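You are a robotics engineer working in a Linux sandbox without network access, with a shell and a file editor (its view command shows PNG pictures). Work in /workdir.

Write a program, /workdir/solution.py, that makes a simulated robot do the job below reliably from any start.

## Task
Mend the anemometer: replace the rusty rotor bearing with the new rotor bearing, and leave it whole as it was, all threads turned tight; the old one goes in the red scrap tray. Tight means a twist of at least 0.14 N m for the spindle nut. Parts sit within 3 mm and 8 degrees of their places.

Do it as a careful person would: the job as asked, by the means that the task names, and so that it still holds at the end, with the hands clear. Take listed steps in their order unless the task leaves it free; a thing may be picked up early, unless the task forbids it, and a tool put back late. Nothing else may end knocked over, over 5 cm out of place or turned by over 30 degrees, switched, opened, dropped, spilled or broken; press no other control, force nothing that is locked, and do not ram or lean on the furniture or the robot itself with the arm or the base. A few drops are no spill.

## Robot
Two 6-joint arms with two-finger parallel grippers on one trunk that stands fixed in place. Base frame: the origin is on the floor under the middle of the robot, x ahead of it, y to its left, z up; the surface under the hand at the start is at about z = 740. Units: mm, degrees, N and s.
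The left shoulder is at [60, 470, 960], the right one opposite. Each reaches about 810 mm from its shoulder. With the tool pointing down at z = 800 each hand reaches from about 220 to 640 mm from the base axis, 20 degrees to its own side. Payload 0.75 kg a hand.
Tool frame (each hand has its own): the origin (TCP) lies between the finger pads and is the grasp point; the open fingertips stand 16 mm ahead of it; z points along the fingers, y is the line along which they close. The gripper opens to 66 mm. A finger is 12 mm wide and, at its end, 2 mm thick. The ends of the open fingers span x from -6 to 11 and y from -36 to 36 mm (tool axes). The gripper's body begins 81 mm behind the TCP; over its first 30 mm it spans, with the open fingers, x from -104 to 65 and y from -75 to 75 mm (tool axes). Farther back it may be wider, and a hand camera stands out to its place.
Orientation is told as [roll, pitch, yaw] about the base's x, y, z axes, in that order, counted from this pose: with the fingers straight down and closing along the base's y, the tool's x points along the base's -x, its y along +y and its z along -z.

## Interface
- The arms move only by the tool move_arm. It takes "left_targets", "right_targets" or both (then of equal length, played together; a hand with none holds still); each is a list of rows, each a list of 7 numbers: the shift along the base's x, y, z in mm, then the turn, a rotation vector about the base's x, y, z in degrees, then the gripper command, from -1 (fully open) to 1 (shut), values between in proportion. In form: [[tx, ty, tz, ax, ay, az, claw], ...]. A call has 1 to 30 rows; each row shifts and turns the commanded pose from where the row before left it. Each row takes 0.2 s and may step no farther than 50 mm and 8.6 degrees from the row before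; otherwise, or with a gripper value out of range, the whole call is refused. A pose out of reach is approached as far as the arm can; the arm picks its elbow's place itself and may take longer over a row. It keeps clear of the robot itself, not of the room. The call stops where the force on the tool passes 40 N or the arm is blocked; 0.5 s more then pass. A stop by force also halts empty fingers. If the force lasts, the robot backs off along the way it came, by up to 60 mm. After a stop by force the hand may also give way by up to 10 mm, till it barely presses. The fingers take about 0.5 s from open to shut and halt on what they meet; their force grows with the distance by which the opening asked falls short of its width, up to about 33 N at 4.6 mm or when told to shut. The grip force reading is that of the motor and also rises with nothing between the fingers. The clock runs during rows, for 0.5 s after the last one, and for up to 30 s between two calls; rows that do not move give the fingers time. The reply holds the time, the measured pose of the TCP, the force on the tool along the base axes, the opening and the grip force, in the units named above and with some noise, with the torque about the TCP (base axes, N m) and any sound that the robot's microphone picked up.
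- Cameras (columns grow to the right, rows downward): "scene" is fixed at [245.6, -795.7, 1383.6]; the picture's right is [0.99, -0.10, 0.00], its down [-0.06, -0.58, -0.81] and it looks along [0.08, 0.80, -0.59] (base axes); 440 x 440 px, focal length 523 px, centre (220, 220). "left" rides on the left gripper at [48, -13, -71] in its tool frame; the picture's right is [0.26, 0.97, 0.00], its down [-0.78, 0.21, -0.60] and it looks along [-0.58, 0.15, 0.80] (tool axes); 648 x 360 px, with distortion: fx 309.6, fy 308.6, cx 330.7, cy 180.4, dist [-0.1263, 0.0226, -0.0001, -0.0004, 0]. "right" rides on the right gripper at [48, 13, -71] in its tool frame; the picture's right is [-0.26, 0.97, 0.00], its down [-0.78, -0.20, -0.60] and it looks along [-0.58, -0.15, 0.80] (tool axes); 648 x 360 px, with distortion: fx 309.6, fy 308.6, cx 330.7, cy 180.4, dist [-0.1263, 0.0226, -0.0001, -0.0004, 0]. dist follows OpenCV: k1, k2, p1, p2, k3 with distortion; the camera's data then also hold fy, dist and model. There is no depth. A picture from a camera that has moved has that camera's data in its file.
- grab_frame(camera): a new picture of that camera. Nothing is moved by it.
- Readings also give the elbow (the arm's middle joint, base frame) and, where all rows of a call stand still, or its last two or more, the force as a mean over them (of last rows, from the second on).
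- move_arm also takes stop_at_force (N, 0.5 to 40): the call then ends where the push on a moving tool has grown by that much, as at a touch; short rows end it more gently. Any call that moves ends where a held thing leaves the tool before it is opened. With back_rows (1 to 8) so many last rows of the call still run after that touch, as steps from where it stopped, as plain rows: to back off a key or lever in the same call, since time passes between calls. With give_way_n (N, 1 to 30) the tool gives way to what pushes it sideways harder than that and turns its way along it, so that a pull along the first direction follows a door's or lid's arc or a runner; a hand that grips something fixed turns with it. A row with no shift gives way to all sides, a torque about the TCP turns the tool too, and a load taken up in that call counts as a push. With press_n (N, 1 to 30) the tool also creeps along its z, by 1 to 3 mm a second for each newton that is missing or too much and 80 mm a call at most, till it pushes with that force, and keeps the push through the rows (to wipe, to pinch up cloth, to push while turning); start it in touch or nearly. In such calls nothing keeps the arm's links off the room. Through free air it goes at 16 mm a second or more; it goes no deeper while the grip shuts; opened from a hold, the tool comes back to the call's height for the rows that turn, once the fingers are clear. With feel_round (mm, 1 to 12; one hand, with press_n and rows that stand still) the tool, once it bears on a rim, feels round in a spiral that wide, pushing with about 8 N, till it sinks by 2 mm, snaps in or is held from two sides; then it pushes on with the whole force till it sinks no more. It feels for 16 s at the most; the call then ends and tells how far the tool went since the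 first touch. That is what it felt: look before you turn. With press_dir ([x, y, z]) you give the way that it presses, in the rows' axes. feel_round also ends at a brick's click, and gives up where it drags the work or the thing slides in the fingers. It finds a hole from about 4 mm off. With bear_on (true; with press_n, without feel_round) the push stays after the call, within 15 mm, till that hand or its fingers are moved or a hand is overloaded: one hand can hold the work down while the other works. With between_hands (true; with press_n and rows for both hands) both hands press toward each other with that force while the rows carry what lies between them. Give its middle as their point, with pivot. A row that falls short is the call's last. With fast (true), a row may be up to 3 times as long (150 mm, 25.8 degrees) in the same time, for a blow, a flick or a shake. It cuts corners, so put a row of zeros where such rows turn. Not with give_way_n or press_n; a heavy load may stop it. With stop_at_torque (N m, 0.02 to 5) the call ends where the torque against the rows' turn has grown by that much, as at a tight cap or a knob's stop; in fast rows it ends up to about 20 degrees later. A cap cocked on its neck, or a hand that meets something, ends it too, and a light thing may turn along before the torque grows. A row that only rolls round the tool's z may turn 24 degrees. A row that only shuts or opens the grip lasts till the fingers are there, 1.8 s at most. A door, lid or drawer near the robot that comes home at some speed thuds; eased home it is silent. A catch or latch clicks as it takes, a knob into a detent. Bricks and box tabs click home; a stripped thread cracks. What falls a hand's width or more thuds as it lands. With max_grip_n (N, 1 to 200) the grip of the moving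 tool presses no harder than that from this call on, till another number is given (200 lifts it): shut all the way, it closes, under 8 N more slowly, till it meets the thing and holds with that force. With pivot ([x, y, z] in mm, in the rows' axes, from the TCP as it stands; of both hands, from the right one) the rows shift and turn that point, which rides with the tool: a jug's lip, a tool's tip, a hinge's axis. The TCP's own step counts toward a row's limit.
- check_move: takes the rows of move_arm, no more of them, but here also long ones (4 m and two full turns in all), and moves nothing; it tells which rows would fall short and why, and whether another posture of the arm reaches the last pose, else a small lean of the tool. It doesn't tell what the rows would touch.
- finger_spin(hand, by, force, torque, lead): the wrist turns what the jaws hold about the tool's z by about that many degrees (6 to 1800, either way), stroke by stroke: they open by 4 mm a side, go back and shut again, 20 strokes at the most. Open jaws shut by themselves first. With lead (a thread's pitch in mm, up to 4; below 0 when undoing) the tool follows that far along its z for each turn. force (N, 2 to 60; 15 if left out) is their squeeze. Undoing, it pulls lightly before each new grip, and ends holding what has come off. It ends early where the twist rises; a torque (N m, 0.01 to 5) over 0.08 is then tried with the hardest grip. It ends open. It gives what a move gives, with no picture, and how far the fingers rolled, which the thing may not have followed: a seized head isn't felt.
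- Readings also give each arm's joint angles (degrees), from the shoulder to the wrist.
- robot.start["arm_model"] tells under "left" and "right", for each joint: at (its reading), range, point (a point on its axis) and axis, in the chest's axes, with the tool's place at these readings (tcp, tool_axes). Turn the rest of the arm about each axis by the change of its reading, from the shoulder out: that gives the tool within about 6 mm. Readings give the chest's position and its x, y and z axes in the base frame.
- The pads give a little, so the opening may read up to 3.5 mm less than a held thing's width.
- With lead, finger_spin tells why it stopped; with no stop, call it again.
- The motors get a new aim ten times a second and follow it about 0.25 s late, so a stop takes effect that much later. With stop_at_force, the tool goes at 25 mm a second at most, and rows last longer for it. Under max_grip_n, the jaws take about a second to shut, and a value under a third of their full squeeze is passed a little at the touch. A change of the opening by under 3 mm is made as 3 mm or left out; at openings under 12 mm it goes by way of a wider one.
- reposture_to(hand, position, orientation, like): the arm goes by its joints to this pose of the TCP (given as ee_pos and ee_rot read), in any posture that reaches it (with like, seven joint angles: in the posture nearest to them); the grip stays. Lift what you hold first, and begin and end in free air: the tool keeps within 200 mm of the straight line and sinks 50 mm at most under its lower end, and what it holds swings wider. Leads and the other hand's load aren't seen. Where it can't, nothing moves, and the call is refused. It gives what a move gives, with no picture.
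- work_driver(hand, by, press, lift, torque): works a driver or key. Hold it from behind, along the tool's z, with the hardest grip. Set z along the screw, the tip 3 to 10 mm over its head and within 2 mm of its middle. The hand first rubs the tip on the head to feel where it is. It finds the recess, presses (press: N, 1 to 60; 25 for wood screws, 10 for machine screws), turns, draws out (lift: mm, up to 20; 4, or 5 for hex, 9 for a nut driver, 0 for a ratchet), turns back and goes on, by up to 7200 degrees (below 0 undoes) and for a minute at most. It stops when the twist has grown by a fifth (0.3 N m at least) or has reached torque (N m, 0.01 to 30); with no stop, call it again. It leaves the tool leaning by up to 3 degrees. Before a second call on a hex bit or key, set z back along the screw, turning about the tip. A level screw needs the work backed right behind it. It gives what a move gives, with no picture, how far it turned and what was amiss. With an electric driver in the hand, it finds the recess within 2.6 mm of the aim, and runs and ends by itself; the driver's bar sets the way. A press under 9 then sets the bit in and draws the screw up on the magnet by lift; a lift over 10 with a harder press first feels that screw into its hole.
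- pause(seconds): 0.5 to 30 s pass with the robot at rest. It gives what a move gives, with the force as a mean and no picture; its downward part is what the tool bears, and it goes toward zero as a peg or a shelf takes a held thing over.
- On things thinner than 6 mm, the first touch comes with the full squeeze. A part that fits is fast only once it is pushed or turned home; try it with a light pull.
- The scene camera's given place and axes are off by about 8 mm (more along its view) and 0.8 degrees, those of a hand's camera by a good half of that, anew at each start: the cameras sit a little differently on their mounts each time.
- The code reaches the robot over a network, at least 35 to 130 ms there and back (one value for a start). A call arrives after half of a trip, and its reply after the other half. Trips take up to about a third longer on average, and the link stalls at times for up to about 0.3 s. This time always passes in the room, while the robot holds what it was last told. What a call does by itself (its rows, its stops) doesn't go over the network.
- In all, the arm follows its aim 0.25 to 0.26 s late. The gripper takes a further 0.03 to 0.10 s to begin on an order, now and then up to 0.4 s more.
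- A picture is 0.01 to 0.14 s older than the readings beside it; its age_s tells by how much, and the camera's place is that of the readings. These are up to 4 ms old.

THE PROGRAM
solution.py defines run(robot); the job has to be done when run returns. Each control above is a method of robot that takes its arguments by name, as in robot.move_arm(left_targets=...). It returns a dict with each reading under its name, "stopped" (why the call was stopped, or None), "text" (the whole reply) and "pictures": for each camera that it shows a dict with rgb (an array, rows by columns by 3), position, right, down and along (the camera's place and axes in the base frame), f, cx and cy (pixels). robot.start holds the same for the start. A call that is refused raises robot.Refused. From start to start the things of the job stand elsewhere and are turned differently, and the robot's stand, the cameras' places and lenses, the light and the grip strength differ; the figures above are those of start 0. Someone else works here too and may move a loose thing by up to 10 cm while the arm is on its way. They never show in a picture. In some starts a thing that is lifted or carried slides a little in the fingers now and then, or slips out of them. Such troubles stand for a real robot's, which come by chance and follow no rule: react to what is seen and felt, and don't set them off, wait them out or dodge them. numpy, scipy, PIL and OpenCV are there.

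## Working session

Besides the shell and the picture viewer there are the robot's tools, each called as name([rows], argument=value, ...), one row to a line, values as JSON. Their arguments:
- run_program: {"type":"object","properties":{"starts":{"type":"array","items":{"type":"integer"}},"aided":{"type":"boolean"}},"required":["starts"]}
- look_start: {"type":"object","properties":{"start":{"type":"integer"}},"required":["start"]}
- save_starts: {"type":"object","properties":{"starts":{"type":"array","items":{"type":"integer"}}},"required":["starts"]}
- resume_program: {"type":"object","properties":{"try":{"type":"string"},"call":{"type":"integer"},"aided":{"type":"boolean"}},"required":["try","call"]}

Start 0 reads:
time_s: 0.0
left_ee_pos: [351.7, 17.8, 1005.9]
left_ee_rot: [0.9, 0.5, -0.3]
left_force: [0.6, -1.6, 0.0]
left_torque: [-0.01, 0.03, -0.01]
left_gripper_width: 66.0
left_finger_force: 0.0
left_joint angles: [57.2, 43.6, 0.0, 33.1, 0.0, 104.4, 56.8]
left_elbow: [195.0, 259.9, 1136.1]
right_ee_pos: [274.7, -223.6, 1131.6]
right_ee_rot: [-0.5, 0.4, 0.1]
right_force: [0.6, -0.5, 0.6]
right_torque: [-0.04, 0.01, 0.01]
right_gripper_width: 66.0
right_finger_force: 0.1
right_joint angles: [49.0, -4.3, 0.0, 81.3, 0.0, 103.8, 48.8]
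right_elbow: [83.9, -442.0, 1264.0]
chest position: [-0.1, -0.1, 960.2]
chest axes: [[1.0, 0.0004, 0.0], [-0.0004, 1.0, 0.0], [0.0, 0.0, 1.0]]
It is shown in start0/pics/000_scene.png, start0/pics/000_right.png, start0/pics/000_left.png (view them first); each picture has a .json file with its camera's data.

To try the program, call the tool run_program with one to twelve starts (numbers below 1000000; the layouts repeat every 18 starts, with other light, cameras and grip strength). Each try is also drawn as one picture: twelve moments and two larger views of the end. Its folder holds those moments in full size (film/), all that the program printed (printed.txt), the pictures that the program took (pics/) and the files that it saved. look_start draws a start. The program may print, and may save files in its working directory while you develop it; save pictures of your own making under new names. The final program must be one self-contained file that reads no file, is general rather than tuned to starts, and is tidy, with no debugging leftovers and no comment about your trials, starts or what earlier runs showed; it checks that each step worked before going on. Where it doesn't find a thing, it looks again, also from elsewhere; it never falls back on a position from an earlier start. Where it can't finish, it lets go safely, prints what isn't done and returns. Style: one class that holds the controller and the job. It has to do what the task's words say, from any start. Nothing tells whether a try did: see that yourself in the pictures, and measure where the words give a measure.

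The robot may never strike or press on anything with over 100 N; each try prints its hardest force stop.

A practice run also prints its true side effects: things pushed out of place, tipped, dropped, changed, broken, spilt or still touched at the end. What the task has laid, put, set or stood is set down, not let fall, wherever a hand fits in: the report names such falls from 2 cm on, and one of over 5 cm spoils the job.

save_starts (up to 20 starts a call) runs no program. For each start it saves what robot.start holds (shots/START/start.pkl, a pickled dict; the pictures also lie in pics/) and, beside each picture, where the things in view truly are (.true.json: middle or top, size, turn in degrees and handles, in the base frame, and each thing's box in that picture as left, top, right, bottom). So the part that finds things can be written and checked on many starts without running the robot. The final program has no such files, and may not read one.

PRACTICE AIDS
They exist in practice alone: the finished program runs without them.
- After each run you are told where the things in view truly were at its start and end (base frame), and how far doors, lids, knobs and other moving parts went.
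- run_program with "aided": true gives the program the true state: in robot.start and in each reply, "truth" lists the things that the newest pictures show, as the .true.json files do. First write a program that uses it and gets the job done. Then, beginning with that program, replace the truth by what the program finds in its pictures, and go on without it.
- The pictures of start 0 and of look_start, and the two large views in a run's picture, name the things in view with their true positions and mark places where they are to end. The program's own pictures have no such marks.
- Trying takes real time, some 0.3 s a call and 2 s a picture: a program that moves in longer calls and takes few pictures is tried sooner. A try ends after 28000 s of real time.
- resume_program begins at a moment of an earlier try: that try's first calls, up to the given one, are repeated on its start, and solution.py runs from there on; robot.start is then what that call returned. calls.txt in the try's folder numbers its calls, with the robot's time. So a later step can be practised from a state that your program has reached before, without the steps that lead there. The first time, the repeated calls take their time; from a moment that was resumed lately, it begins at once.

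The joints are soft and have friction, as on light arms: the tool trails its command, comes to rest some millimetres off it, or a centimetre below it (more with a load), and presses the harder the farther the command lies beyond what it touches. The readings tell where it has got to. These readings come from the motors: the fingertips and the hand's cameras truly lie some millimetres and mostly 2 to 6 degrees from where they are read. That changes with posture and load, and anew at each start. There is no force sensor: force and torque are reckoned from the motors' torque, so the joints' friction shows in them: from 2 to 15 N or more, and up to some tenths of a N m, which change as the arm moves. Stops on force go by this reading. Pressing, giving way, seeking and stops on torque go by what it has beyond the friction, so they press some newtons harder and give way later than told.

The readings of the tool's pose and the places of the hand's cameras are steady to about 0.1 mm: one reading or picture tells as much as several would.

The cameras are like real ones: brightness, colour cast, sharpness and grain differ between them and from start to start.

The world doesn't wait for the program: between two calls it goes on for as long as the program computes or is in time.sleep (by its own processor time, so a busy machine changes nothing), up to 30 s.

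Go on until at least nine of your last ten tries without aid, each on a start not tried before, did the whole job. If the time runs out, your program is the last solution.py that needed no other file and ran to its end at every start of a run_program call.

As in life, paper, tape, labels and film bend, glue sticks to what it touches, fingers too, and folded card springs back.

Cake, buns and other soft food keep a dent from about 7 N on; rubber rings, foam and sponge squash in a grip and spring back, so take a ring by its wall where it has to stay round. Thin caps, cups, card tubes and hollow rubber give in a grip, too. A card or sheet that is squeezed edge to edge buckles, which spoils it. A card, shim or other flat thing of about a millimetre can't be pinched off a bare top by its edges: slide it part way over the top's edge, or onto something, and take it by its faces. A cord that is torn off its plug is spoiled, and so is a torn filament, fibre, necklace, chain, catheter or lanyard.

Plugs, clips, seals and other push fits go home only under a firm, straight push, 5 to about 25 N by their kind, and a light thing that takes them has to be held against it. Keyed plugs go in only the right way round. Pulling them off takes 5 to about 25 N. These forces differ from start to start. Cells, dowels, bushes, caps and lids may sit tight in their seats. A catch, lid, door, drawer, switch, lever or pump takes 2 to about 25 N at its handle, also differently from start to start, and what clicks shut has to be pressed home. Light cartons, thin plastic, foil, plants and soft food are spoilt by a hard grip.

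```bash
cd /workdir; ls -laR . | head -50; cat start0/pics/*.json
```

```text
.:
total 16
drwxr-xr-x  4 agent agent 4096 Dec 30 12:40 .
drwxr-xr-x 22 root  root  4096 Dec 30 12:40 ..
drwxr-xr-x  2 agent agent 4096 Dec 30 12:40 pics
drwxr-xr-x  3 agent agent 4096 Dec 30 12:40 start0

./pics:
total 8
drwxr-xr-x 2 agent agent 4096 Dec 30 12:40 .
drwxr-xr-x 4 agent agent 4096 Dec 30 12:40 ..

./start0:
total 12
drwxr-xr-x 3 agent agent 4096 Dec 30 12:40 .
drwxr-xr-x 4 agent agent 4096 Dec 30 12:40 ..
drwxr-xr-x 2 agent agent 4096 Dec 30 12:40 pics

./start0/pics:
total 872
drwxr-xr-x 2 agent agent   4096 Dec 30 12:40 .
drwxr-xr-x 3 agent agent   4096 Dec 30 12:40 ..
-rw-r--r-- 1 agent agent    272 Jan  1  1970 000_left.json
-rw-r--r-- 1 agent agent 287631 Jan  1  1970 000_left.png
-rw-r--r-- 1 agent agent    276 Jan  1  1970 000_right.json
-rw-r--r-- 1 agent agent 286175 Jan  1  1970 000_right.png
-rw-r--r-- 1 agent agent    194 Jan  1  1970 000_scene.json
-rw-r--r-- 1 agent agent 292172 Jan  1  1970 000_scene.png
{"position": [304.8, 5.0, 1077.2], "right": [-0.2539, 0.9671, 0.0162], "down": [0.782, 0.1954, 0.5919], "along": [0.5692, 0.163, -0.8059], "f": 309.6, "cx": 330.7, "cy": 180.4, "fy": 308.6, "dist": [-0.1263, 0.0226, -0.0001, -0.0004, 0], "model": "radial", "age_s": 0.093}{"position": [227.4, -211.0, 1203.1], "right": [0.2508, 0.968, -0.012], "down": [0.7814, -0.1951, 0.5927], "along": [0.5713, -0.158, -0.8053], "f": 309.6, "cx": 330.7, "cy": 180.4, "fy": 308.6, "dist": [-0.1263, 0.0226, -0.0001, -0.0004, 0], "model": "radial", "age_s": 0.098}{"position": [245.6, -795.7, 1383.6], "right": [0.9948, -0.1021, 0.0], "down": [-0.06, -0.5849, -0.8089], "along": [0.0826, 0.8047, -0.588], "f": 523.2, "cx": 220.0, "cy": 220.0, "age_s": 0.101}
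```

View /workdir/start0/pics/000_scene.png

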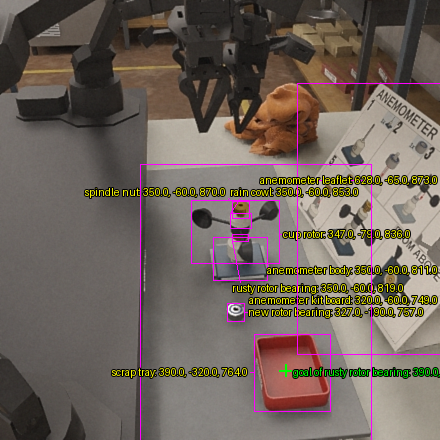

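View /workdir/start0/pics/000_left.png

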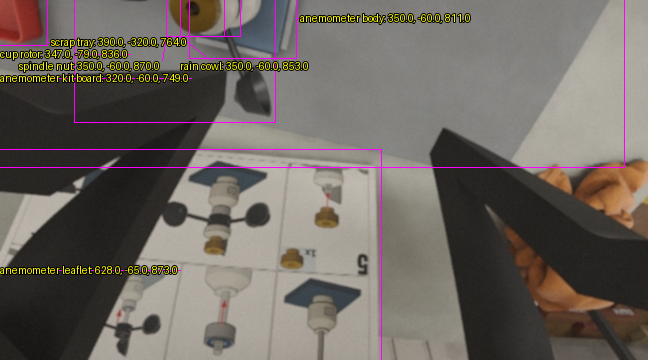

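View /workdir/start0/pics/000_right.png

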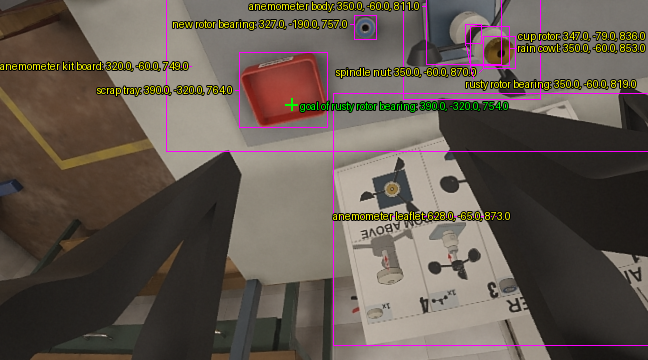

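save_starts(starts=[0,1,2,3,4,5,6,7,8,9,10,11,12,13,14,15,16,17])

```text
shots/0: start.pkl, pics/000_scene.true.json, pics/000_right.true.json, pics/000_left.true.json
shots/1: start.pkl, pics/000_scene.true.json, pics/000_right.true.json, pics/000_left.true.json
shots/2: start.pkl, pics/000_scene.true.json, pics/000_right.true.json, pics/000_left.true.json
shots/3: start.pkl, pics/000_scene.true.json, pics/000_right.true.json, pics/000_left.true.json
shots/4: start.pkl, pics/000_scene.true.json, pics/000_right.true.json, pics/000_left.true.json
shots/5: start.pkl, pics/000_scene.true.json, pics/000_right.true.json, pics/000_left.true.json
shots/6: start.pkl, pics/000_scene.true.json, pics/000_right.true.json, pics/000_left.true.json
shots/7: start.pkl, pics/000_scene.true.json, pics/000_right.true.json, pics/000_left.true.json
shots/8: start.pkl, pics/000_scene.true.json, pics/000_right.true.json, pics/000_left.true.json
shots/9: start.pkl, pics/000_scene.true.json, pics/000_right.true.json, pics/000_left.true.json
shots/10: start.pkl, pics/000_scene.true.json, pics/000_right.true.json, pics/000_left.true.json
shots/11: start.pkl, pics/000_scene.true.json, pics/000_right.true.json, pics/000_left.true.json
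shots/12: start.pkl, pics/000_scene.true.json, pics/000_right.true.json, pics/000_left.true.json
shots/13: start.pkl, pics/000_scene.true.json, pics/000_right.true.json, pics/000_left.true.json
shots/14: start.pkl, pics/000_scene.true.json, pics/000_right.true.json, pics/000_left.true.json
shots/15: start.pkl, pics/000_scene.true.json, pics/000_right.true.json, pics/000_left.true.json
shots/16: start.pkl, pics/000_scene.true.json, pics/000_right.true.json, pics/000_left.true.json
shots/17: start.pkl, pics/000_scene.true.json, pics/000_right.true.json, pics/000_left.true.json
```

```bash
cd /workdir; ls -R shots | head -40; cat shots/0/pics/*.true.json; nproc; free -g; python3 -c "import cv2, scipy, numpy; print(cv2.__version__, scipy.__version__, numpy.__version__)"; pip list 2>/dev/null
```

```text
shots:
0
1
10
11
12
13
14
15
16
17
2
3
4
5
6
7
8
9

shots/0:
pics
start.pkl

shots/0/pics:
000_left.json
000_left.png
000_left.true.json
000_right.json
000_right.png
000_right.true.json
000_scene.json
000_scene.png
000_scene.true.json

shots/1:
pics
start.pkl

shots/1/pics:
{"time_s": 0.0, "things": [{"name": "new rotor bearing", "centre": [327.0, -190.0, 757.0], "size": [27.0, 27.0, 14.0], "yaw": -45.0, "tilt": 0, "foot_top_z": [750.0, 764.0]}, {"name": "cup rotor", "centre": [347.0, -79.0, 836.0], "size": [144.0, 160.0, 42.0], "yaw": -90.0, "tilt": 0, "foot_top_z": [815.0, 857.0], "box": [74, -25, 275, 122]}, {"name": "rain cowl", "centre": [350.0, -60.0, 853.0], "size": [37.0, 37.0, 14.0], "yaw": -90.0, "tilt": 0, "foot_top_z": [846.0, 860.0], "box": [180, -24, 240, 36]}, {"name": "spindle nut", "centre": [350.0, -60.0, 870.0], "size": [26.0, 26.0, 20.0], "yaw": -90.0, "tilt": 0, "foot_top_z": [860.0, 880.0], "box": [166, -20, 224, 36]}, {"name": "rusty rotor bearing", "centre":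 [350.0, -60.0, 819.0], "size": [27.0, 27.0, 14.0], "yaw": -90.0, "tilt": 0, "foot_top_z": [812.0, 826.0]}, {"name": "red scrap tray inside", "top": [390.0, -320.0, 754.0], "size": [98.0, 78.0], "yaw": -90.0}, {"name": "anemometer body", "centre": [350.0, -60.0, 811.0], "size": [90.0, 90.0, 121.0], "yaw": -90.0, "tilt": 0, "foot_top_z": [750.0, 871.0], "box": [189, -26, 296, 58]}, {"name": "anemometer kit board", "centre": [320.0, -60.0, 749.0], "size": [720.0, 320.0, 18.0], "yaw": -90.0, "tilt": 0, "foot_top_z": [740.0, 757.0], "box": [-8, -6, 624, 167]}, {"name": "anemometer leaflet", "centre": [628.0, -65.0, 873.0], "size": [420.0, 193.0, 265.0], "yaw": -81.0, "tilt": 0, "foot_top_z": [740.0, 1005.0], "box": [-8, 149, 381, 386]}, {"name": "scrap tray", "centre": [390.0, -320.0, 764.0], "size": [110.0, 90.0, 28.0], "yaw": -90.0, "tilt": 0, "foot_top_z": [750.0, 778.0], "box": [-3, -7, 47, 45]}]}{"time_s": 0.0, "things": [{"name": "new rotor bearing", "centre": [327.0, -190.0, 757.0], "size": [27.0, 27.0, 14.0], "yaw": -45.0, "tilt": 0, "foot_top_z": [750.0, 764.0], "box": [354, 15, 376, 39]}, {"name": "cup rotor", "centre": [347.0, -79.0, 836.0], "size": [144.0, 160.0, 42.0], "yaw": -90.0, "tilt": 0, "foot_top_z": [815.0, 857.0], "box": [403, -24, 540, 99]}, {"name": "rain cowl", "centre": [350.0, -60.0, 853.0], "size": [37.0, 37.0, 14.0], "yaw": -90.0, "tilt": 0, "foot_top_z": [846.0, 860.0], "box": [470, 26, 509, 65]}, {"name": "spindle nut", "centre": [350.0, -60.0, 870.0], "size": [26.0, 26.0, 20.0], "yaw": -90.0, "tilt": 0, "foot_top_z": [860.0, 880.0], "box": [483, 36, 515, 68]}, {"name": "rusty rotor bearing", "centre": [350.0, -60.0, 819.0], "size": [27.0, 27.0, 14.0], "yaw": -90.0, "tilt": 0, "foot_top_z": [812.0, 826.0], "box": [465, 24, 481, 43]}, {"name": "red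 scrap tray inside", "top": [390.0, -320.0, 754.0], "size": [98.0, 78.0], "yaw": -90.0}, {"name": "anemometer body", "centre": [350.0, -60.0, 811.0], "size": [90.0, 90.0, 121.0], "yaw": -90.0, "tilt": 0, "foot_top_z": [750.0, 871.0], "box": [426, -19, 501, 64]}, {"name": "anemometer kit board", "centre": [320.0, -60.0, 749.0], "size": [720.0, 320.0, 18.0], "yaw": -90.0, "tilt": 0, "foot_top_z": [740.0, 757.0], "box": [166, -20, 668, 151]}, {"name": "anemometer leaflet", "centre": [628.0, -65.0, 873.0], "size": [420.0, 193.0, 265.0], "yaw": -81.0, "tilt": 0, "foot_top_z": [740.0, 1005.0], "box": [333, 93, 659, 345]}, {"name": "scrap tray", "centre": [390.0, -320.0, 764.0], "size": [110.0, 90.0, 28.0], "yaw": -90.0, "tilt": 0, "foot_top_z": [750.0, 778.0], "box": [239, 52, 327, 127]}]}{"time_s": 0.0, "things": [{"name": "new rotor bearing", "centre": [327.0, -190.0, 757.0], "size": [27.0, 27.0, 14.0], "yaw": -45.0, "tilt": 0, "foot_top_z": [750.0, 764.0], "box": [227, 303, 244, 321]}, {"name": "cup rotor", "centre": [347.0, -79.0, 836.0], "size": [144.0, 160.0, 42.0], "yaw": -90.0, "tilt": 0, "foot_top_z": [815.0, 857.0], "box": [191, 200, 279, 263]}, {"name": "rain cowl", "centre": [350.0, -60.0, 853.0], "size": [37.0, 37.0, 14.0], "yaw": -90.0, "tilt": 0, "foot_top_z": [846.0, 860.0], "box": [230, 213, 251, 228]}, {"name": "spindle nut", "centre": [350.0, -60.0, 870.0], "size": [26.0, 26.0, 20.0], "yaw": -90.0, "tilt": 0, "foot_top_z": [860.0, 880.0], "box": [232, 201, 249, 218]}, {"name": "rusty rotor bearing", "centre": [350.0, -60.0, 819.0], "size": [27.0, 27.0, 14.0], "yaw": -90.0, "tilt": 0, "foot_top_z": [812.0, 826.0], "box": [232, 234, 248, 241]}, {"name": "red scrap tray inside", "top": [390.0, -320.0, 754.0], "size": [98.0, 78.0], "yaw": -90.0}, {"name": "anemometer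 body", "centre": [350.0, -60.0, 811.0], "size": [90.0, 90.0, 121.0], "yaw": -90.0, "tilt": 0, "foot_top_z": [750.0, 871.0], "box": [213, 237, 267, 280]}, {"name": "anemometer kit board", "centre": [320.0, -60.0, 749.0], "size": [720.0, 320.0, 18.0], "yaw": -90.0, "tilt": 0, "foot_top_z": [740.0, 757.0], "box": [140, 164, 371, 440]}, {"name": "anemometer leaflet", "centre": [628.0, -65.0, 873.0], "size": [420.0, 193.0, 265.0], "yaw": -81.0, "tilt": 0, "foot_top_z": [740.0, 1005.0], "box": [297, 83, 440, 354]}, {"name": "scrap tray", "centre": [390.0, -320.0, 764.0], "size": [110.0, 90.0, 28.0], "yaw": -90.0, "tilt": 0, "foot_top_z": [750.0, 778.0], "box": [254, 334, 330, 411]}]}2
               total        used        free      shared  buff/cache   available
Mem:               3           0           3           0           0           3
Swap:              0           0           0
4.12.0 1.16.1 2.3.5
```

```bash
cd /workdir; cat > tab.py <<'E'
import json,pickle
for s in range(18):
    t=json.load(open(f'shots/{s}/pics/000_scene.true.json'))
    st=pickle.load(open(f'shots/{s}/start.pkl','rb'))
    print('==',s, 'L',st['left_ee_pos'],st['left_ee_rot'],'R',st['right_ee_pos'],st['right_ee_rot'], 'scene', st['pictures']['scene']['position'], st['pictures']['scene']['f'])
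    for x in t['things']:
        print('   ',x['name'],x.get('centre',x.get('top')),x['size'],x['yaw'],x.get('foot_top_z'))
st=pickle.load(open(f'shots/0/start.pkl','rb'))
print(st.keys()); print(st['arm_model']); print(st['text'])
E
python3 tab.py
python3 - <<'E'
import cv2,numpy as np
ims=[cv2.imread(f'/workdir/shots/{s}/pics/000_scene.png') for s in range(18)]
print([i.shape for i in ims])
ims=[cv2.resize(i,(440,440)) for i in ims]
cv2.imwrite('/workdir/pics/sceneA.png',np.vstack([np.hstack(ims[r*3:r*3+3]) for r in range(3)]))
cv2.imwrite('/workdir/pics/sceneB.png',np.vstack([np.hstack(ims[9+r*3:9+r*3+3]) for r in range(3)]))
E
```

```text
== 0 L [351.7, 17.8, 1005.9] [0.9, 0.5, -0.3] R [274.7, -223.6, 1131.6] [-0.5, 0.4, 0.1] scene [ 245.6 -795.7 1383.6] 523.2
    new rotor bearing [327.0, -190.0, 757.0] [27.0, 27.0, 14.0] -45.0 [750.0, 764.0]
    cup rotor [347.0, -79.0, 836.0] [144.0, 160.0, 42.0] -90.0 [815.0, 857.0]
    rain cowl [350.0, -60.0, 853.0] [37.0, 37.0, 14.0] -90.0 [846.0, 860.0]
    spindle nut [350.0, -60.0, 870.0] [26.0, 26.0, 20.0] -90.0 [860.0, 880.0]
    rusty rotor bearing [350.0, -60.0, 819.0] [27.0, 27.0, 14.0] -90.0 [812.0, 826.0]
    red scrap tray inside [390.0, -320.0, 754.0] [98.0, 78.0] -90.0 None
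    anemometer body [350.0, -60.0, 811.0] [90.0, 90.0, 121.0] -90.0 [750.0, 871.0]
    anemometer kit board [320.0, -60.0, 749.0] [720.0, 320.0, 18.0] -90.0 [740.0, 757.0]
    anemometer leaflet [628.0, -65.0, 873.0] [420.0, 193.0, 265.0] -81.0 [740.0, 1005.0]
    scrap tray [390.0, -320.0, 764.0] [110.0, 90.0, 28.0] -90.0 [750.0, 778.0]
== 1 L [350.1, 30.0, 1005.6] [0.8, 0.7, -0.4] R [366.3, -283.4, 1075.9] [-0.5, 0.8, 0.1] scene [ -12.4   32.8 2058.8] 604.4
    new rotor bearing [289.0, -200.0, 757.0] [27.0, 27.0, 14.0] -101.0 [750.0, 764.0]
    cup rotor [397.0, -79.0, 836.0] [144.0, 160.0, 42.0] -90.0 [815.0, 857.0]
    rain cowl [400.0, -60.0, 853.0] [37.0, 37.0, 14.0] -90.0 [846.0, 860.0]
    spindle nut [400.0, -60.0, 870.0] [26.0, 26.0, 20.0] -90.0 [860.0, 880.0]
    rusty rotor bearing [400.0, -60.0, 819.0] [27.0, 27.0, 14.0] -90.0 [812.0, 826.0]
    red scrap tray inside [440.0, -320.0, 754.0] [98.0, 78.0] -90.0 None
    anemometer body [400.0, -60.0, 811.0] [90.0, 90.0, 121.0] -90.0 [750.0, 871.0]
    anemometer kit board [370.0, -60.0, 749.0] [720.0, 320.0, 18.0] -90.0 [740.0, 757.0]
    scrap tray [440.0, -320.0, 764.0] [110.0, 90.0, 28.0] -90.0 [750.0, 778.0]
    anemometer leaflet [666.0, -52.0, 873.0] [420.0, 193.0, 265.0] -85.0 [740.0, 1005.0]
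== 2 L [341.6, 85.1, 1007.3] [0.7, 0.6, -0.2] R [371.3, -190.3, 1008.0] [-0.5, 0.6, 0.3] scene [ 174.   746.1 1675. ] 604.4
    new rotor bearing [467.0, 22.0, 757.0] [27.0, 27.0, 14.0] 12.0 [750.0, 764.0]
    cup rotor [447.0, -79.0, 836.0] [144.0, 160.0, 42.0] -90.0 [815.0, 857.0]
    rain cowl [450.0, -60.0, 853.0] [37.0, 37.0, 14.0] -90.0 [846.0, 860.0]
    spindle nut [450.0, -60.0, 870.0] [26.0, 26.0, 20.0] -90.0 [860.0, 880.0]
    rusty rotor bearing [450.0, -60.0, 819.0] [27.0, 27.0, 14.0] -90.0 [812.0, 826.0]
    red scrap tray inside [416.0, -235.0, 754.0] [98.0, 78.0] -36.0 None
    scrap tray [416.0, -235.0, 764.0] [110.0, 90.0, 28.0] -36.0 [750.0, 778.0]
    anemometer body [450.0, -60.0, 811.0] [90.0, 90.0, 121.0] -90.0 [750.0, 871.0]
    anemometer kit board [420.0, -60.0, 749.0] [720.0, 320.0, 18.0] -90.0 [740.0, 757.0]
    anemometer leaflet [764.0, -102.0, 873.0] [420.0, 193.0, 265.0] -106.0 [740.0, 1005.0]
== 3 L [284.0, 49.4, 1057.4] [0.8, 0.5, -0.3] R [353.4, -222.2, 1047.2] [-0.7, 0.7, 0.4] scene [ 207.2   -7.2 1724.8] 604.4
    new rotor bearing [341.0, -169.0, 757.0] [27.0, 27.0, 14.0] 69.0 [750.0, 764.0]
    cup rotor [447.0, -79.0, 836.0] [144.0, 160.0, 42.0] -90.0 [815.0, 857.0]
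    rain cowl [450.0, -60.0, 853.0] [37.0, 37.0, 14.0] -90.0 [846.0, 860.0]
    spindle nut [450.0, -60.0, 870.0] [26.0, 26.0, 20.0] -90.0 [860.0, 880.0]
    rusty rotor bearing [450.0, -60.0, 819.0] [27.0, 27.0, 14.0] -90.0 [812.0, 826.0]
    red scrap tray inside [472.0, -237.0, 754.0] [98.0, 78.0] -94.0 None
    scrap tray [472.0, -237.0, 764.0] [110.0, 90.0, 28.0] -94.0 [750.0, 778.0]
    anemometer body [450.0, -60.0, 811.0] [90.0, 90.0, 121.0] -90.0 [750.0, 871.0]
    anemometer kit board [420.0, -60.0, 749.0] [720.0, 320.0, 18.0] -90.0 [740.0, 757.0]
    anemometer leaflet [698.0, -155.0, 873.0] [420.0, 193.0, 265.0] -90.0 [740.0, 1005.0]
== 4 L [351.0, 23.5, 1006.0] [0.8, 0.7, -0.4] R [349.3, -228.6, 1064.3] [-0.6, 0.6, 0.1] scene [ 198.5 -827.  1405.9] 437.4
    new rotor bearing [326.0, -186.0, 757.0] [27.0, 27.0, 14.0] 165.0 [750.0, 764.0]
    cup rotor [447.0, -79.0, 836.0] [144.0, 160.0, 42.0] -90.0 [815.0, 857.0]
    rain cowl [450.0, -60.0, 853.0] [37.0, 37.0, 14.0] -90.0 [846.0, 860.0]
    spindle nut [450.0, -60.0, 870.0] [26.0, 26.0, 20.0] -90.0 [860.0, 880.0]
    rusty rotor bearing [450.0, -60.0, 819.0] [27.0, 27.0, 14.0] -90.0 [812.0, 826.0]
    red scrap tray inside [490.0, -320.0, 754.0] [98.0, 78.0] -90.0 None
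    anemometer body [450.0, -60.0, 811.0] [90.0, 90.0, 121.0] -90.0 [750.0, 871.0]
    anemometer kit board [420.0, -60.0, 749.0] [720.0, 320.0, 18.0] -90.0 [740.0, 757.0]
    scrap tray [490.0, -320.0, 764.0] [110.0, 90.0, 28.0] -90.0 [750.0, 778.0]
    anemometer leaflet [726.0, -188.0, 873.0] [420.0, 193.0, 265.0] -84.0 [740.0, 1005.0]
== 5 L [284.5, 48.1, 1067.7] [0.9, 0.4, -0.3] R [346.6, -232.7, 1053.2] [-0.6, 0.7, 0.1] scene [ -68.    -7.5 2004.4] 604.4
    new rotor bearing [465.0, -165.0, 757.0] [27.0, 27.0, 14.0] 164.0 [750.0, 764.0]
    cup rotor [397.0, -79.0, 836.0] [144.0, 160.0, 42.0] -90.0 [815.0, 857.0]
    rain cowl [400.0, -60.0, 853.0] [37.0, 37.0, 14.0] -90.0 [846.0, 860.0]
    spindle nut [400.0, -60.0, 870.0] [26.0, 26.0, 20.0] -90.0 [860.0, 880.0]
    rusty rotor bearing [400.0, -60.0, 819.0] [27.0, 27.0, 14.0] -90.0 [812.0, 826.0]
    red scrap tray inside [440.0, -320.0, 754.0] [98.0, 78.0] -90.0 None
    scrap tray [440.0, -320.0, 764.0] [110.0, 90.0, 28.0] -90.0 [750.0, 778.0]
    anemometer body [400.0, -60.0, 811.0] [90.0, 90.0, 121.0] -90.0 [750.0, 871.0]
    anemometer kit board [370.0, -60.0, 749.0] [720.0, 320.0, 18.0] -90.0 [740.0, 757.0]
== 6 L [350.6, 34.3, 1006.0] [0.9, 0.5, -0.2] R [391.7, -403.1, 1113.9] [-0.3, 0.7, 0.2] scene [ -97.6  450.1 1808. ] 604.4
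    new rotor bearing [286.0, -246.0, 757.0] [27.0, 27.0, 14.0] -102.0 [750.0, 764.0]
    cup rotor [397.0, -129.0, 836.0] [144.0, 160.0, 42.0] -90.0 [815.0, 857.0]
    rain cowl [400.0, -110.0, 853.0] [37.0, 37.0, 14.0] -90.0 [846.0, 860.0]
    spindle nut [400.0, -110.0, 870.0] [26.0, 26.0, 20.0] -90.0 [860.0, 880.0]
    rusty rotor bearing [400.0, -110.0, 819.0] [27.0, 27.0, 14.0] -90.0 [812.0, 826.0]
    red scrap tray inside [437.0, -278.0, 754.0] [98.0, 78.0] -69.0 None
    anemometer body [400.0, -110.0, 811.0] [90.0, 90.0, 121.0] -90.0 [750.0, 871.0]
    anemometer kit board [370.0, -110.0, 749.0] [720.0, 320.0, 18.0] -90.0 [740.0, 757.0]
    scrap tray [437.0, -278.0, 764.0] [110.0, 90.0, 28.0] -69.0 [750.0, 778.0]
    anemometer leaflet [680.0, -215.0, 873.0] [420.0, 193.0, 265.0] -96.0 [740.0, 1005.0]
== 7 L [287.0, 27.7, 1057.0] [0.7, 0.5, -0.2] R [320.7, -268.3, 1108.3] [-0.5, 0.4, 0.1] scene [-276.9  390.1 1783.4] 604.4
    new rotor bearing [323.0, -190.0, 757.0] [27.0, 27.0, 14.0] 112.0 [750.0, 764.0]
    cup rotor [447.0, -79.0, 836.0] [144.0, 160.0, 42.0] -90.0 [815.0, 857.0]
    rain cowl [450.0, -60.0, 853.0] [37.0, 37.0, 14.0] -90.0 [846.0, 860.0]
    spindle nut [450.0, -60.0, 870.0] [26.0, 26.0, 20.0] -90.0 [860.0, 880.0]
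    rusty rotor bearing [450.0, -60.0, 819.0] [27.0, 27.0, 14.0] -90.0 [812.0, 826.0]
    red scrap tray inside [417.0, -301.0, 754.0] [98.0, 78.0] -160.0 None
    anemometer body [450.0, -60.0, 811.0] [90.0, 90.0, 121.0] -90.0 [750.0, 871.0]
    anemometer kit board [420.0, -60.0, 749.0] [720.0, 320.0, 18.0] -90.0 [740.0, 757.0]
    scrap tray [417.0, -301.0, 764.0] [110.0, 90.0, 28.0] -160.0 [750.0, 778.0]
== 8 L [285.2, 44.5, 1062.8] [0.9, 0.5, -0.2] R [300.3, -186.7, 1124.5] [-0.6, 0.4, 0.2] scene [   63.5 -1006.5  1632.6] 604.4
    new rotor bearing [306.0, -212.0, 757.0] [27.0, 27.0, 14.0] -164.0 [750.0, 764.0]
    cup rotor [447.0, -79.0, 836.0] [144.0, 160.0, 42.0] -90.0 [815.0, 857.0]
    rain cowl [450.0, -60.0, 853.0] [37.0, 37.0, 14.0] -90.0 [846.0, 860.0]
    spindle nut [450.0, -60.0, 870.0] [26.0, 26.0, 20.0] -90.0 [860.0, 880.0]
    rusty rotor bearing [450.0, -60.0, 819.0] [27.0, 27.0, 14.0] -90.0 [812.0, 826.0]
    red scrap tray inside [459.0, -226.0, 754.0] [98.0, 78.0] -93.0 None
    anemometer body [450.0, -60.0, 811.0] [90.0, 90.0, 121.0] -90.0 [750.0, 871.0]
    anemometer kit board [420.0, -60.0, 749.0] [720.0, 320.0, 18.0] -90.0 [740.0, 757.0]
    scrap tray [459.0, -226.0, 764.0] [110.0, 90.0, 28.0] -93.0 [750.0, 778.0]
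== 9 L [278.2, 77.2, 1051.7] [0.8, 0.4, -0.1] R [303.0, -182.2, 1083.5] [-0.7, 0.4, 0.2] scene [ 157.7 -695.6 1436.5] 544.3
    new rotor bearing [363.0, -172.0, 757.0] [27.0, 27.0, 14.0] -54.0 [750.0, 764.0]
    cup rotor [447.0, -79.0, 836.0] [144.0, 160.0, 42.0] -90.0 [815.0, 857.0]
    rain cowl [450.0, -60.0, 853.0] [37.0, 37.0, 14.0] -90.0 [846.0, 860.0]
    spindle nut [450.0, -60.0, 870.0] [26.0, 26.0, 20.0] -90.0 [860.0, 880.0]
    rusty rotor bearing [450.0, -60.0, 819.0] [27.0, 27.0, 14.0] -90.0 [812.0, 826.0]
    red scrap tray inside [463.0, -247.0, 754.0] [98.0, 78.0] 96.0 None
    anemometer body [450.0, -60.0, 811.0] [90.0, 90.0, 121.0] -90.0 [750.0, 871.0]
    anemometer kit board [420.0, -60.0, 749.0] [720.0, 320.0, 18.0] -90.0 [740.0, 757.0]
    scrap tray [463.0, -247.0, 764.0] [110.0, 90.0, 28.0] 96.0 [750.0, 778.0]
== 10 L [282.2, 57.4, 1075.9] [0.7, 0.5, -0.2] R [325.0, -305.1, 1095.0] [-0.4, 0.6, 0.1] scene [ 127.8  -37.3 1757. ] 538.9
    new rotor bearing [357.0, -217.0, 757.0] [27.0, 27.0, 14.0] 144.0 [750.0, 764.0]
    cup rotor [447.0, -79.0, 836.0] [144.0, 160.0, 42.0] -90.0 [815.0, 857.0]
    rain cowl [450.0, -60.0, 853.0] [37.0, 37.0, 14.0] -90.0 [846.0, 860.0]
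    spindle nut [450.0, -60.0, 870.0] [26.0, 26.0, 20.0] -90.0 [860.0, 880.0]
    rusty rotor bearing [450.0, -60.0, 819.0] [27.0, 27.0, 14.0] -90.0 [812.0, 826.0]
    red scrap tray inside [490.0, -320.0, 754.0] [98.0, 78.0] -90.0 None
    anemometer body [450.0, -60.0, 811.0] [90.0, 90.0, 121.0] -90.0 [750.0, 871.0]
    scrap tray [490.0, -320.0, 764.0] [110.0, 90.0, 28.0] -90.0 [750.0, 778.0]
    anemometer kit board [420.0, -60.0, 749.0] [720.0, 320.0, 18.0] -90.0 [740.0, 757.0]
== 11 L [342.9, 81.7, 1006.7] [0.8, 0.6, -0.1] R [342.0, -240.8, 1089.4] [-0.5, 0.5, 0.3] scene [-189.   653.1 1776.7] 604.4
    new rotor bearing [310.0, -173.0, 757.0] [27.0, 27.0, 14.0] 23.0 [750.0, 764.0]
    cup rotor [447.0, -79.0, 836.0] [144.0, 160.0, 42.0] -90.0 [815.0, 857.0]
    rain cowl [450.0, -60.0, 853.0] [37.0, 37.0, 14.0] -90.0 [846.0, 860.0]
    spindle nut [450.0, -60.0, 870.0] [26.0, 26.0, 20.0] -90.0 [860.0, 880.0]
    rusty rotor bearing [450.0, -60.0, 819.0] [27.0, 27.0, 14.0] -90.0 [812.0, 826.0]
    red scrap tray inside [490.0, -320.0, 754.0] [98.0, 78.0] -90.0 None
    anemometer body [450.0, -60.0, 811.0] [90.0, 90.0, 121.0] -90.0 [750.0, 871.0]
    anemometer kit board [420.0, -60.0, 749.0] [720.0, 320.0, 18.0] -90.0 [740.0, 757.0]
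    scrap tray [490.0, -320.0, 764.0] [110.0, 90.0, 28.0] -90.0 [750.0, 778.0]
    anemometer leaflet [716.0, 47.0, 873.0] [420.0, 193.0, 265.0] -93.0 [740.0, 1005.0]
== 12 L [281.9, 59.8, 1077.7] [0.8, 0.5, -0.2] R [298.6, -188.8, 1118.7] [-0.6, 0.5, 0.2] scene [ -35.6  754.  1702.1] 604.4
    new rotor bearing [485.0, -184.0, 757.0] [27.0, 27.0, 14.0] 56.0 [750.0, 764.0]
    cup rotor [447.0, -79.0, 836.0] [144.0, 160.0, 42.0] -90.0 [815.0, 857.0]
    rain cowl [450.0, -60.0, 853.0] [37.0, 37.0, 14.0] -90.0 [846.0, 860.0]
    spindle nut [450.0, -60.0, 870.0] [26.0, 26.0, 20.0] -90.0 [860.0, 880.0]
    rusty rotor bearing [450.0, -60.0, 819.0] [27.0, 27.0, 14.0] -90.0 [812.0, 826.0]
    red scrap tray inside [374.0, -251.0, 754.0] [98.0, 78.0] -169.0 None
    anemometer body [450.0, -60.0, 811.0] [90.0, 90.0, 121.0] -90.0 [750.0, 871.0]
    scrap tray [374.0, -251.0, 764.0] [110.0, 90.0, 28.0] -169.0 [750.0, 778.0]
    anemometer kit board [420.0, -60.0, 749.0] [720.0, 320.0, 18.0] -90.0 [740.0, 757.0]
== 13 L [280.2, 68.5, 1048.0] [0.8, 0.5, -0.2] R [367.4, -333.5, 1097.6] [-0.2, 0.7, 0.1] scene [ 104.4 -817.7 1339. ] 534.7
    new rotor bearing [359.0, -178.0, 757.0] [27.0, 27.0, 14.0] -124.0 [750.0, 764.0]
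    cup rotor [447.0, -79.0, 836.0] [144.0, 160.0, 42.0] -90.0 [815.0, 857.0]
    rain cowl [450.0, -60.0, 853.0] [37.0, 37.0, 14.0] -90.0 [846.0, 860.0]
    spindle nut [450.0, -60.0, 870.0] [26.0, 26.0, 20.0] -90.0 [860.0, 880.0]
    rusty rotor bearing [450.0, -60.0, 819.0] [27.0, 27.0, 14.0] -90.0 [812.0, 826.0]
    red scrap tray inside [391.0, -294.0, 754.0] [98.0, 78.0] -49.0 None
    scrap tray [391.0, -294.0, 764.0] [110.0, 90.0, 28.0] -49.0 [750.0, 778.0]
    anemometer body [450.0, -60.0, 811.0] [90.0, 90.0, 121.0] -90.0 [750.0, 871.0]
    anemometer kit board [420.0, -60.0, 749.0] [720.0, 320.0, 18.0] -90.0 [740.0, 757.0]
== 14 L [298.6, 360.3, 1119.0] [0.3, 0.7, -0.1] R [286.4, 32.4, 1005.7] [-0.7, 0.3, 0.2] scene [ 374.6 -647.6 1790.9] 604.4
    new rotor bearing [526.0, 165.0, 757.0] [27.0, 27.0, 14.0] -68.0 [750.0, 764.0]
    cup rotor [442.0, 260.0, 836.0] [144.0, 160.0, 42.0] -45.0 [815.0, 857.0]
    rain cowl [431.0, 276.0, 853.0] [37.0, 37.0, 14.0] -45.0 [846.0, 860.0]
    spindle nut [431.0, 276.0, 870.0] [26.0, 26.0, 20.0] -45.0 [860.0, 880.0]
    rusty rotor bearing [431.0, 276.0, 819.0] [27.0, 27.0, 14.0] -45.0 [812.0, 826.0]
    red scrap tray inside [458.0, 42.0, 754.0] [98.0, 78.0] -131.0 None
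    scrap tray [458.0, 42.0, 764.0] [110.0, 90.0, 28.0] -131.0 [750.0, 778.0]
    anemometer kit board [410.0, 255.0, 749.0] [720.0, 320.0, 18.0] -45.0 [740.0, 757.0]
    anemometer body [431.0, 276.0, 811.0] [90.0, 90.0, 121.0] -45.0 [750.0, 871.0]
== 15 L [284.5, 46.8, 1083.2] [0.8, 0.4, -0.3] R [370.6, -336.4, 1070.3] [-0.3, 0.6, 0.1] scene [ 203.7  -53.3 1682.4] 509.2
    new rotor bearing [381.0, -194.0, 757.0] [27.0, 27.0, 14.0] -52.0 [750.0, 764.0]
    cup rotor [397.0, -79.0, 836.0] [144.0, 160.0, 42.0] -90.0 [815.0, 857.0]
    rain cowl [400.0, -60.0, 853.0] [37.0, 37.0, 14.0] -90.0 [846.0, 860.0]
    spindle nut [400.0, -60.0, 870.0] [26.0, 26.0, 20.0] -90.0 [860.0, 880.0]
    rusty rotor bearing [400.0, -60.0, 819.0] [27.0, 27.0, 14.0] -90.0 [812.0, 826.0]
    red scrap tray inside [440.0, -320.0, 754.0] [98.0, 78.0] -90.0 None
    scrap tray [440.0, -320.0, 764.0] [110.0, 90.0, 28.0] -90.0 [750.0, 778.0]
    anemometer body [400.0, -60.0, 811.0] [90.0, 90.0, 121.0] -90.0 [750.0, 871.0]
    anemometer kit board [370.0, -60.0, 749.0] [720.0, 320.0, 18.0] -90.0 [740.0, 757.0]
    anemometer leaflet [677.0, -132.0, 873.0] [420.0, 193.0, 265.0] -84.0 [740.0, 1005.0]
== 16 L [287.7, -8.0, 1006.2] [0.9, 0.4, -0.3] R [331.8, -254.2, 1120.5] [-0.5, 0.5, 0.0] scene [ 305.1 -813.1 1384.2] 445.6
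    new rotor bearing [378.0, -16.0, 757.0] [27.0, 27.0, 14.0] -99.0 [750.0, 764.0]
    cup rotor [347.0, -129.0, 836.0] [144.0, 160.0, 42.0] -90.0 [815.0, 857.0]
    rain cowl [350.0, -110.0, 853.0] [37.0, 37.0, 14.0] -90.0 [846.0, 860.0]
    spindle nut [350.0, -110.0, 870.0] [26.0, 26.0, 20.0] -90.0 [860.0, 880.0]
    rusty rotor bearing [350.0, -110.0, 819.0] [27.0, 27.0, 14.0] -90.0 [812.0, 826.0]
    red scrap tray inside [324.0, -323.0, 754.0] [98.0, 78.0] -24.0 None
    anemometer body [350.0, -110.0, 811.0] [90.0, 90.0, 121.0] -90.0 [750.0, 871.0]
    anemometer kit board [320.0, -110.0, 749.0] [720.0, 320.0, 18.0] -90.0 [740.0, 757.0]
    scrap tray [324.0, -323.0, 764.0] [110.0, 90.0, 28.0] -24.0 [750.0, 778.0]
    anemometer leaflet [655.0, -93.0, 873.0] [420.0, 193.0, 265.0] -78.0 [740.0, 1005.0]
== 17 L [347.5, 56.8, 1035.8] [0.7, 0.6, -0.3] R [342.2, -240.4, 1099.3] [-0.5, 0.6, 0.1] scene [-100.7  419.  1895. ] 604.4
    new rotor bearing [325.0, -165.0, 757.0] [27.0, 27.0, 14.0] 168.0 [750.0, 764.0]
    cup rotor [397.0, -79.0, 836.0] [144.0, 160.0, 42.0] -90.0 [815.0, 857.0]
    rain cowl [400.0, -60.0, 853.0] [37.0, 37.0, 14.0] -90.0 [846.0, 860.0]
    spindle nut [400.0, -60.0, 870.0] [26.0, 26.0, 20.0] -90.0 [860.0, 880.0]
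    rusty rotor bearing [400.0, -60.0, 819.0] [27.0, 27.0, 14.0] -90.0 [812.0, 826.0]
    red scrap tray inside [352.0, -260.0, 754.0] [98.0, 78.0] 4.0 None
    anemometer body [400.0, -60.0, 811.0] [90.0, 90.0, 121.0] -90.0 [750.0, 871.0]
    anemometer kit board [370.0, -60.0, 749.0] [720.0, 320.0, 18.0] -90.0 [740.0, 757.0]
    scrap tray [352.0, -260.0, 764.0] [110.0, 90.0, 28.0] 4.0 [750.0, 778.0]
    anemometer leaflet [681.0, 30.0, 873.0] [420.0, 193.0, 265.0] -81.0 [740.0, 1005.0]
dict_keys(['stopped', 'text', 'time_s', 'left_ee_pos', 'left_ee_rot', 'left_force', 'left_torque', 'left_gripper_width', 'left_finger_force', 'left_joint angles', 'left_elbow', 'right_ee_pos', 'right_ee_rot', 'right_force', 'right_torque', 'right_gripper_width', 'right_finger_force', 'right_joint angles', 'right_elbow', 'chest position', 'chest axes', 'pictures', 'arm_model'])
{'left': {'at': [57.18, 43.55, 0.0, 33.08, 0.0, 104.43, 56.85], 'range': [[-175.0, 175.0], [-104.0, 70.0], [0.0, 0.0], [2.0, 178.0], [-175.0, 175.0], [-105.0, 126.0], [-175.0, 175.0]], 'point': [[60.0, 470.0, -48.1], [60.0, 470.0, 0.0], [60.0, 470.0, 0.0], [195.4, 260.0, 176.4], [300.9, 96.5, 222.6], [353.6, 14.8, 245.8], [352.6, 16.4, 141.0]], 'axis': [[0.0, 0.0, -1.0], [0.8403, 0.5421, 0.0], [0.0, 0.0, 0.0], [0.8403, 0.5421, 0.0], [-0.5274, 0.8176, -0.2312], [0.8403, 0.5421, 0.0], [0.01, -0.0155, 0.9998]], 'slides': [False, False, False, False, False, False, False], 'tcp': [351.7, 17.9, 46.0], 'tool_axes': [[-0.9999, 0.0049, 0.0093], [0.005, 0.9999, 0.0155], [-0.0092, 0.0155, -0.9998]]}, 'right': {'at': [48.98, -4.31, 0.0, 81.25, 0.01, 103.76, 48.81], 'range': [[-175.0, 175.0], [-104.0, 70.0], [0.0, 0.0], [2.0, 178.0], [-175.0, 175.0], [-105.0, 126.0], [-175.0, 175.0]], 'point': [[60.0, -470.0, -48.0], [60.0, -470.0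, 0.0], [60.0, -470.0, 0.0], [84.2, -442.2, 303.6], [212.0, -295.2, 348.8], [276.0, -221.7, 371.4], [275.1, -222.7, 266.7]], 'axis': [[0.0, 0.0, 1.0], [-0.7545, 0.6563, 0.0], [0.0, 0.0, 0.0], [-0.7545, 0.6563, 0.0], [0.6393, 0.735, 0.226], [-0.7545, 0.6563, 0.0001], [-0.0081, -0.0092, -0.9999]], 'slides': [False, False, False, False, False, False, False], 'tcp': [274.4, -223.6, 171.7], 'tool_axes': [[-1.0, -0.0022, 0.0073], [-0.0023, 1.0, -0.0092], [-0.0073, -0.0092, -0.9999]]}}
time_s: 0.0
left_ee_pos: [351.7, 17.8, 1005.9]
left_ee_rot: [0.9, 0.5, -0.3]
left_force: [0.6, -1.6, 0.0]
left_torque: [-0.01, 0.03, -0.01]
left_gripper_width: 66.0
left_finger_force: 0.0
left_joint angles: [57.2, 43.6, 0.0, 33.1, 0.0, 104.4, 56.8]
left_elbow: [195.0, 259.9, 1136.1]
right_ee_pos: [274.7, -223.6, 1131.6]
right_ee_rot: [-0.5, 0.4, 0.1]
right_force: [0.6, -0.5, 0.6]
right_torque: [-0.04, 0.01, 0.01]
right_gripper_width: 66.0
right_finger_force: 0.1
right_joint angles: [49.0, -4.3, 0.0, 81.3, 0.0, 103.8, 48.8]
right_elbow: [83.9, -442.0, 1264.0]
chest position: [-0.1, -0.1, 960.2]
chest axes: [[1.0, 0.0004, 0.0], [-0.0004, 1.0, 0.0], [0.0, 0.0, 1.0]]
[(440, 440, 3), (440, 440, 3), (440, 440, 3), (440, 440, 3), (440, 440, 3), (440, 440, 3), (440, 440, 3), (440, 440, 3), (440, 440, 3), (440, 440, 3), (440, 440, 3), (440, 440, 3), (440, 440, 3), (440, 440, 3), (440, 440, 3), (440, 440, 3), (440, 440, 3), (440, 440, 3)]
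```

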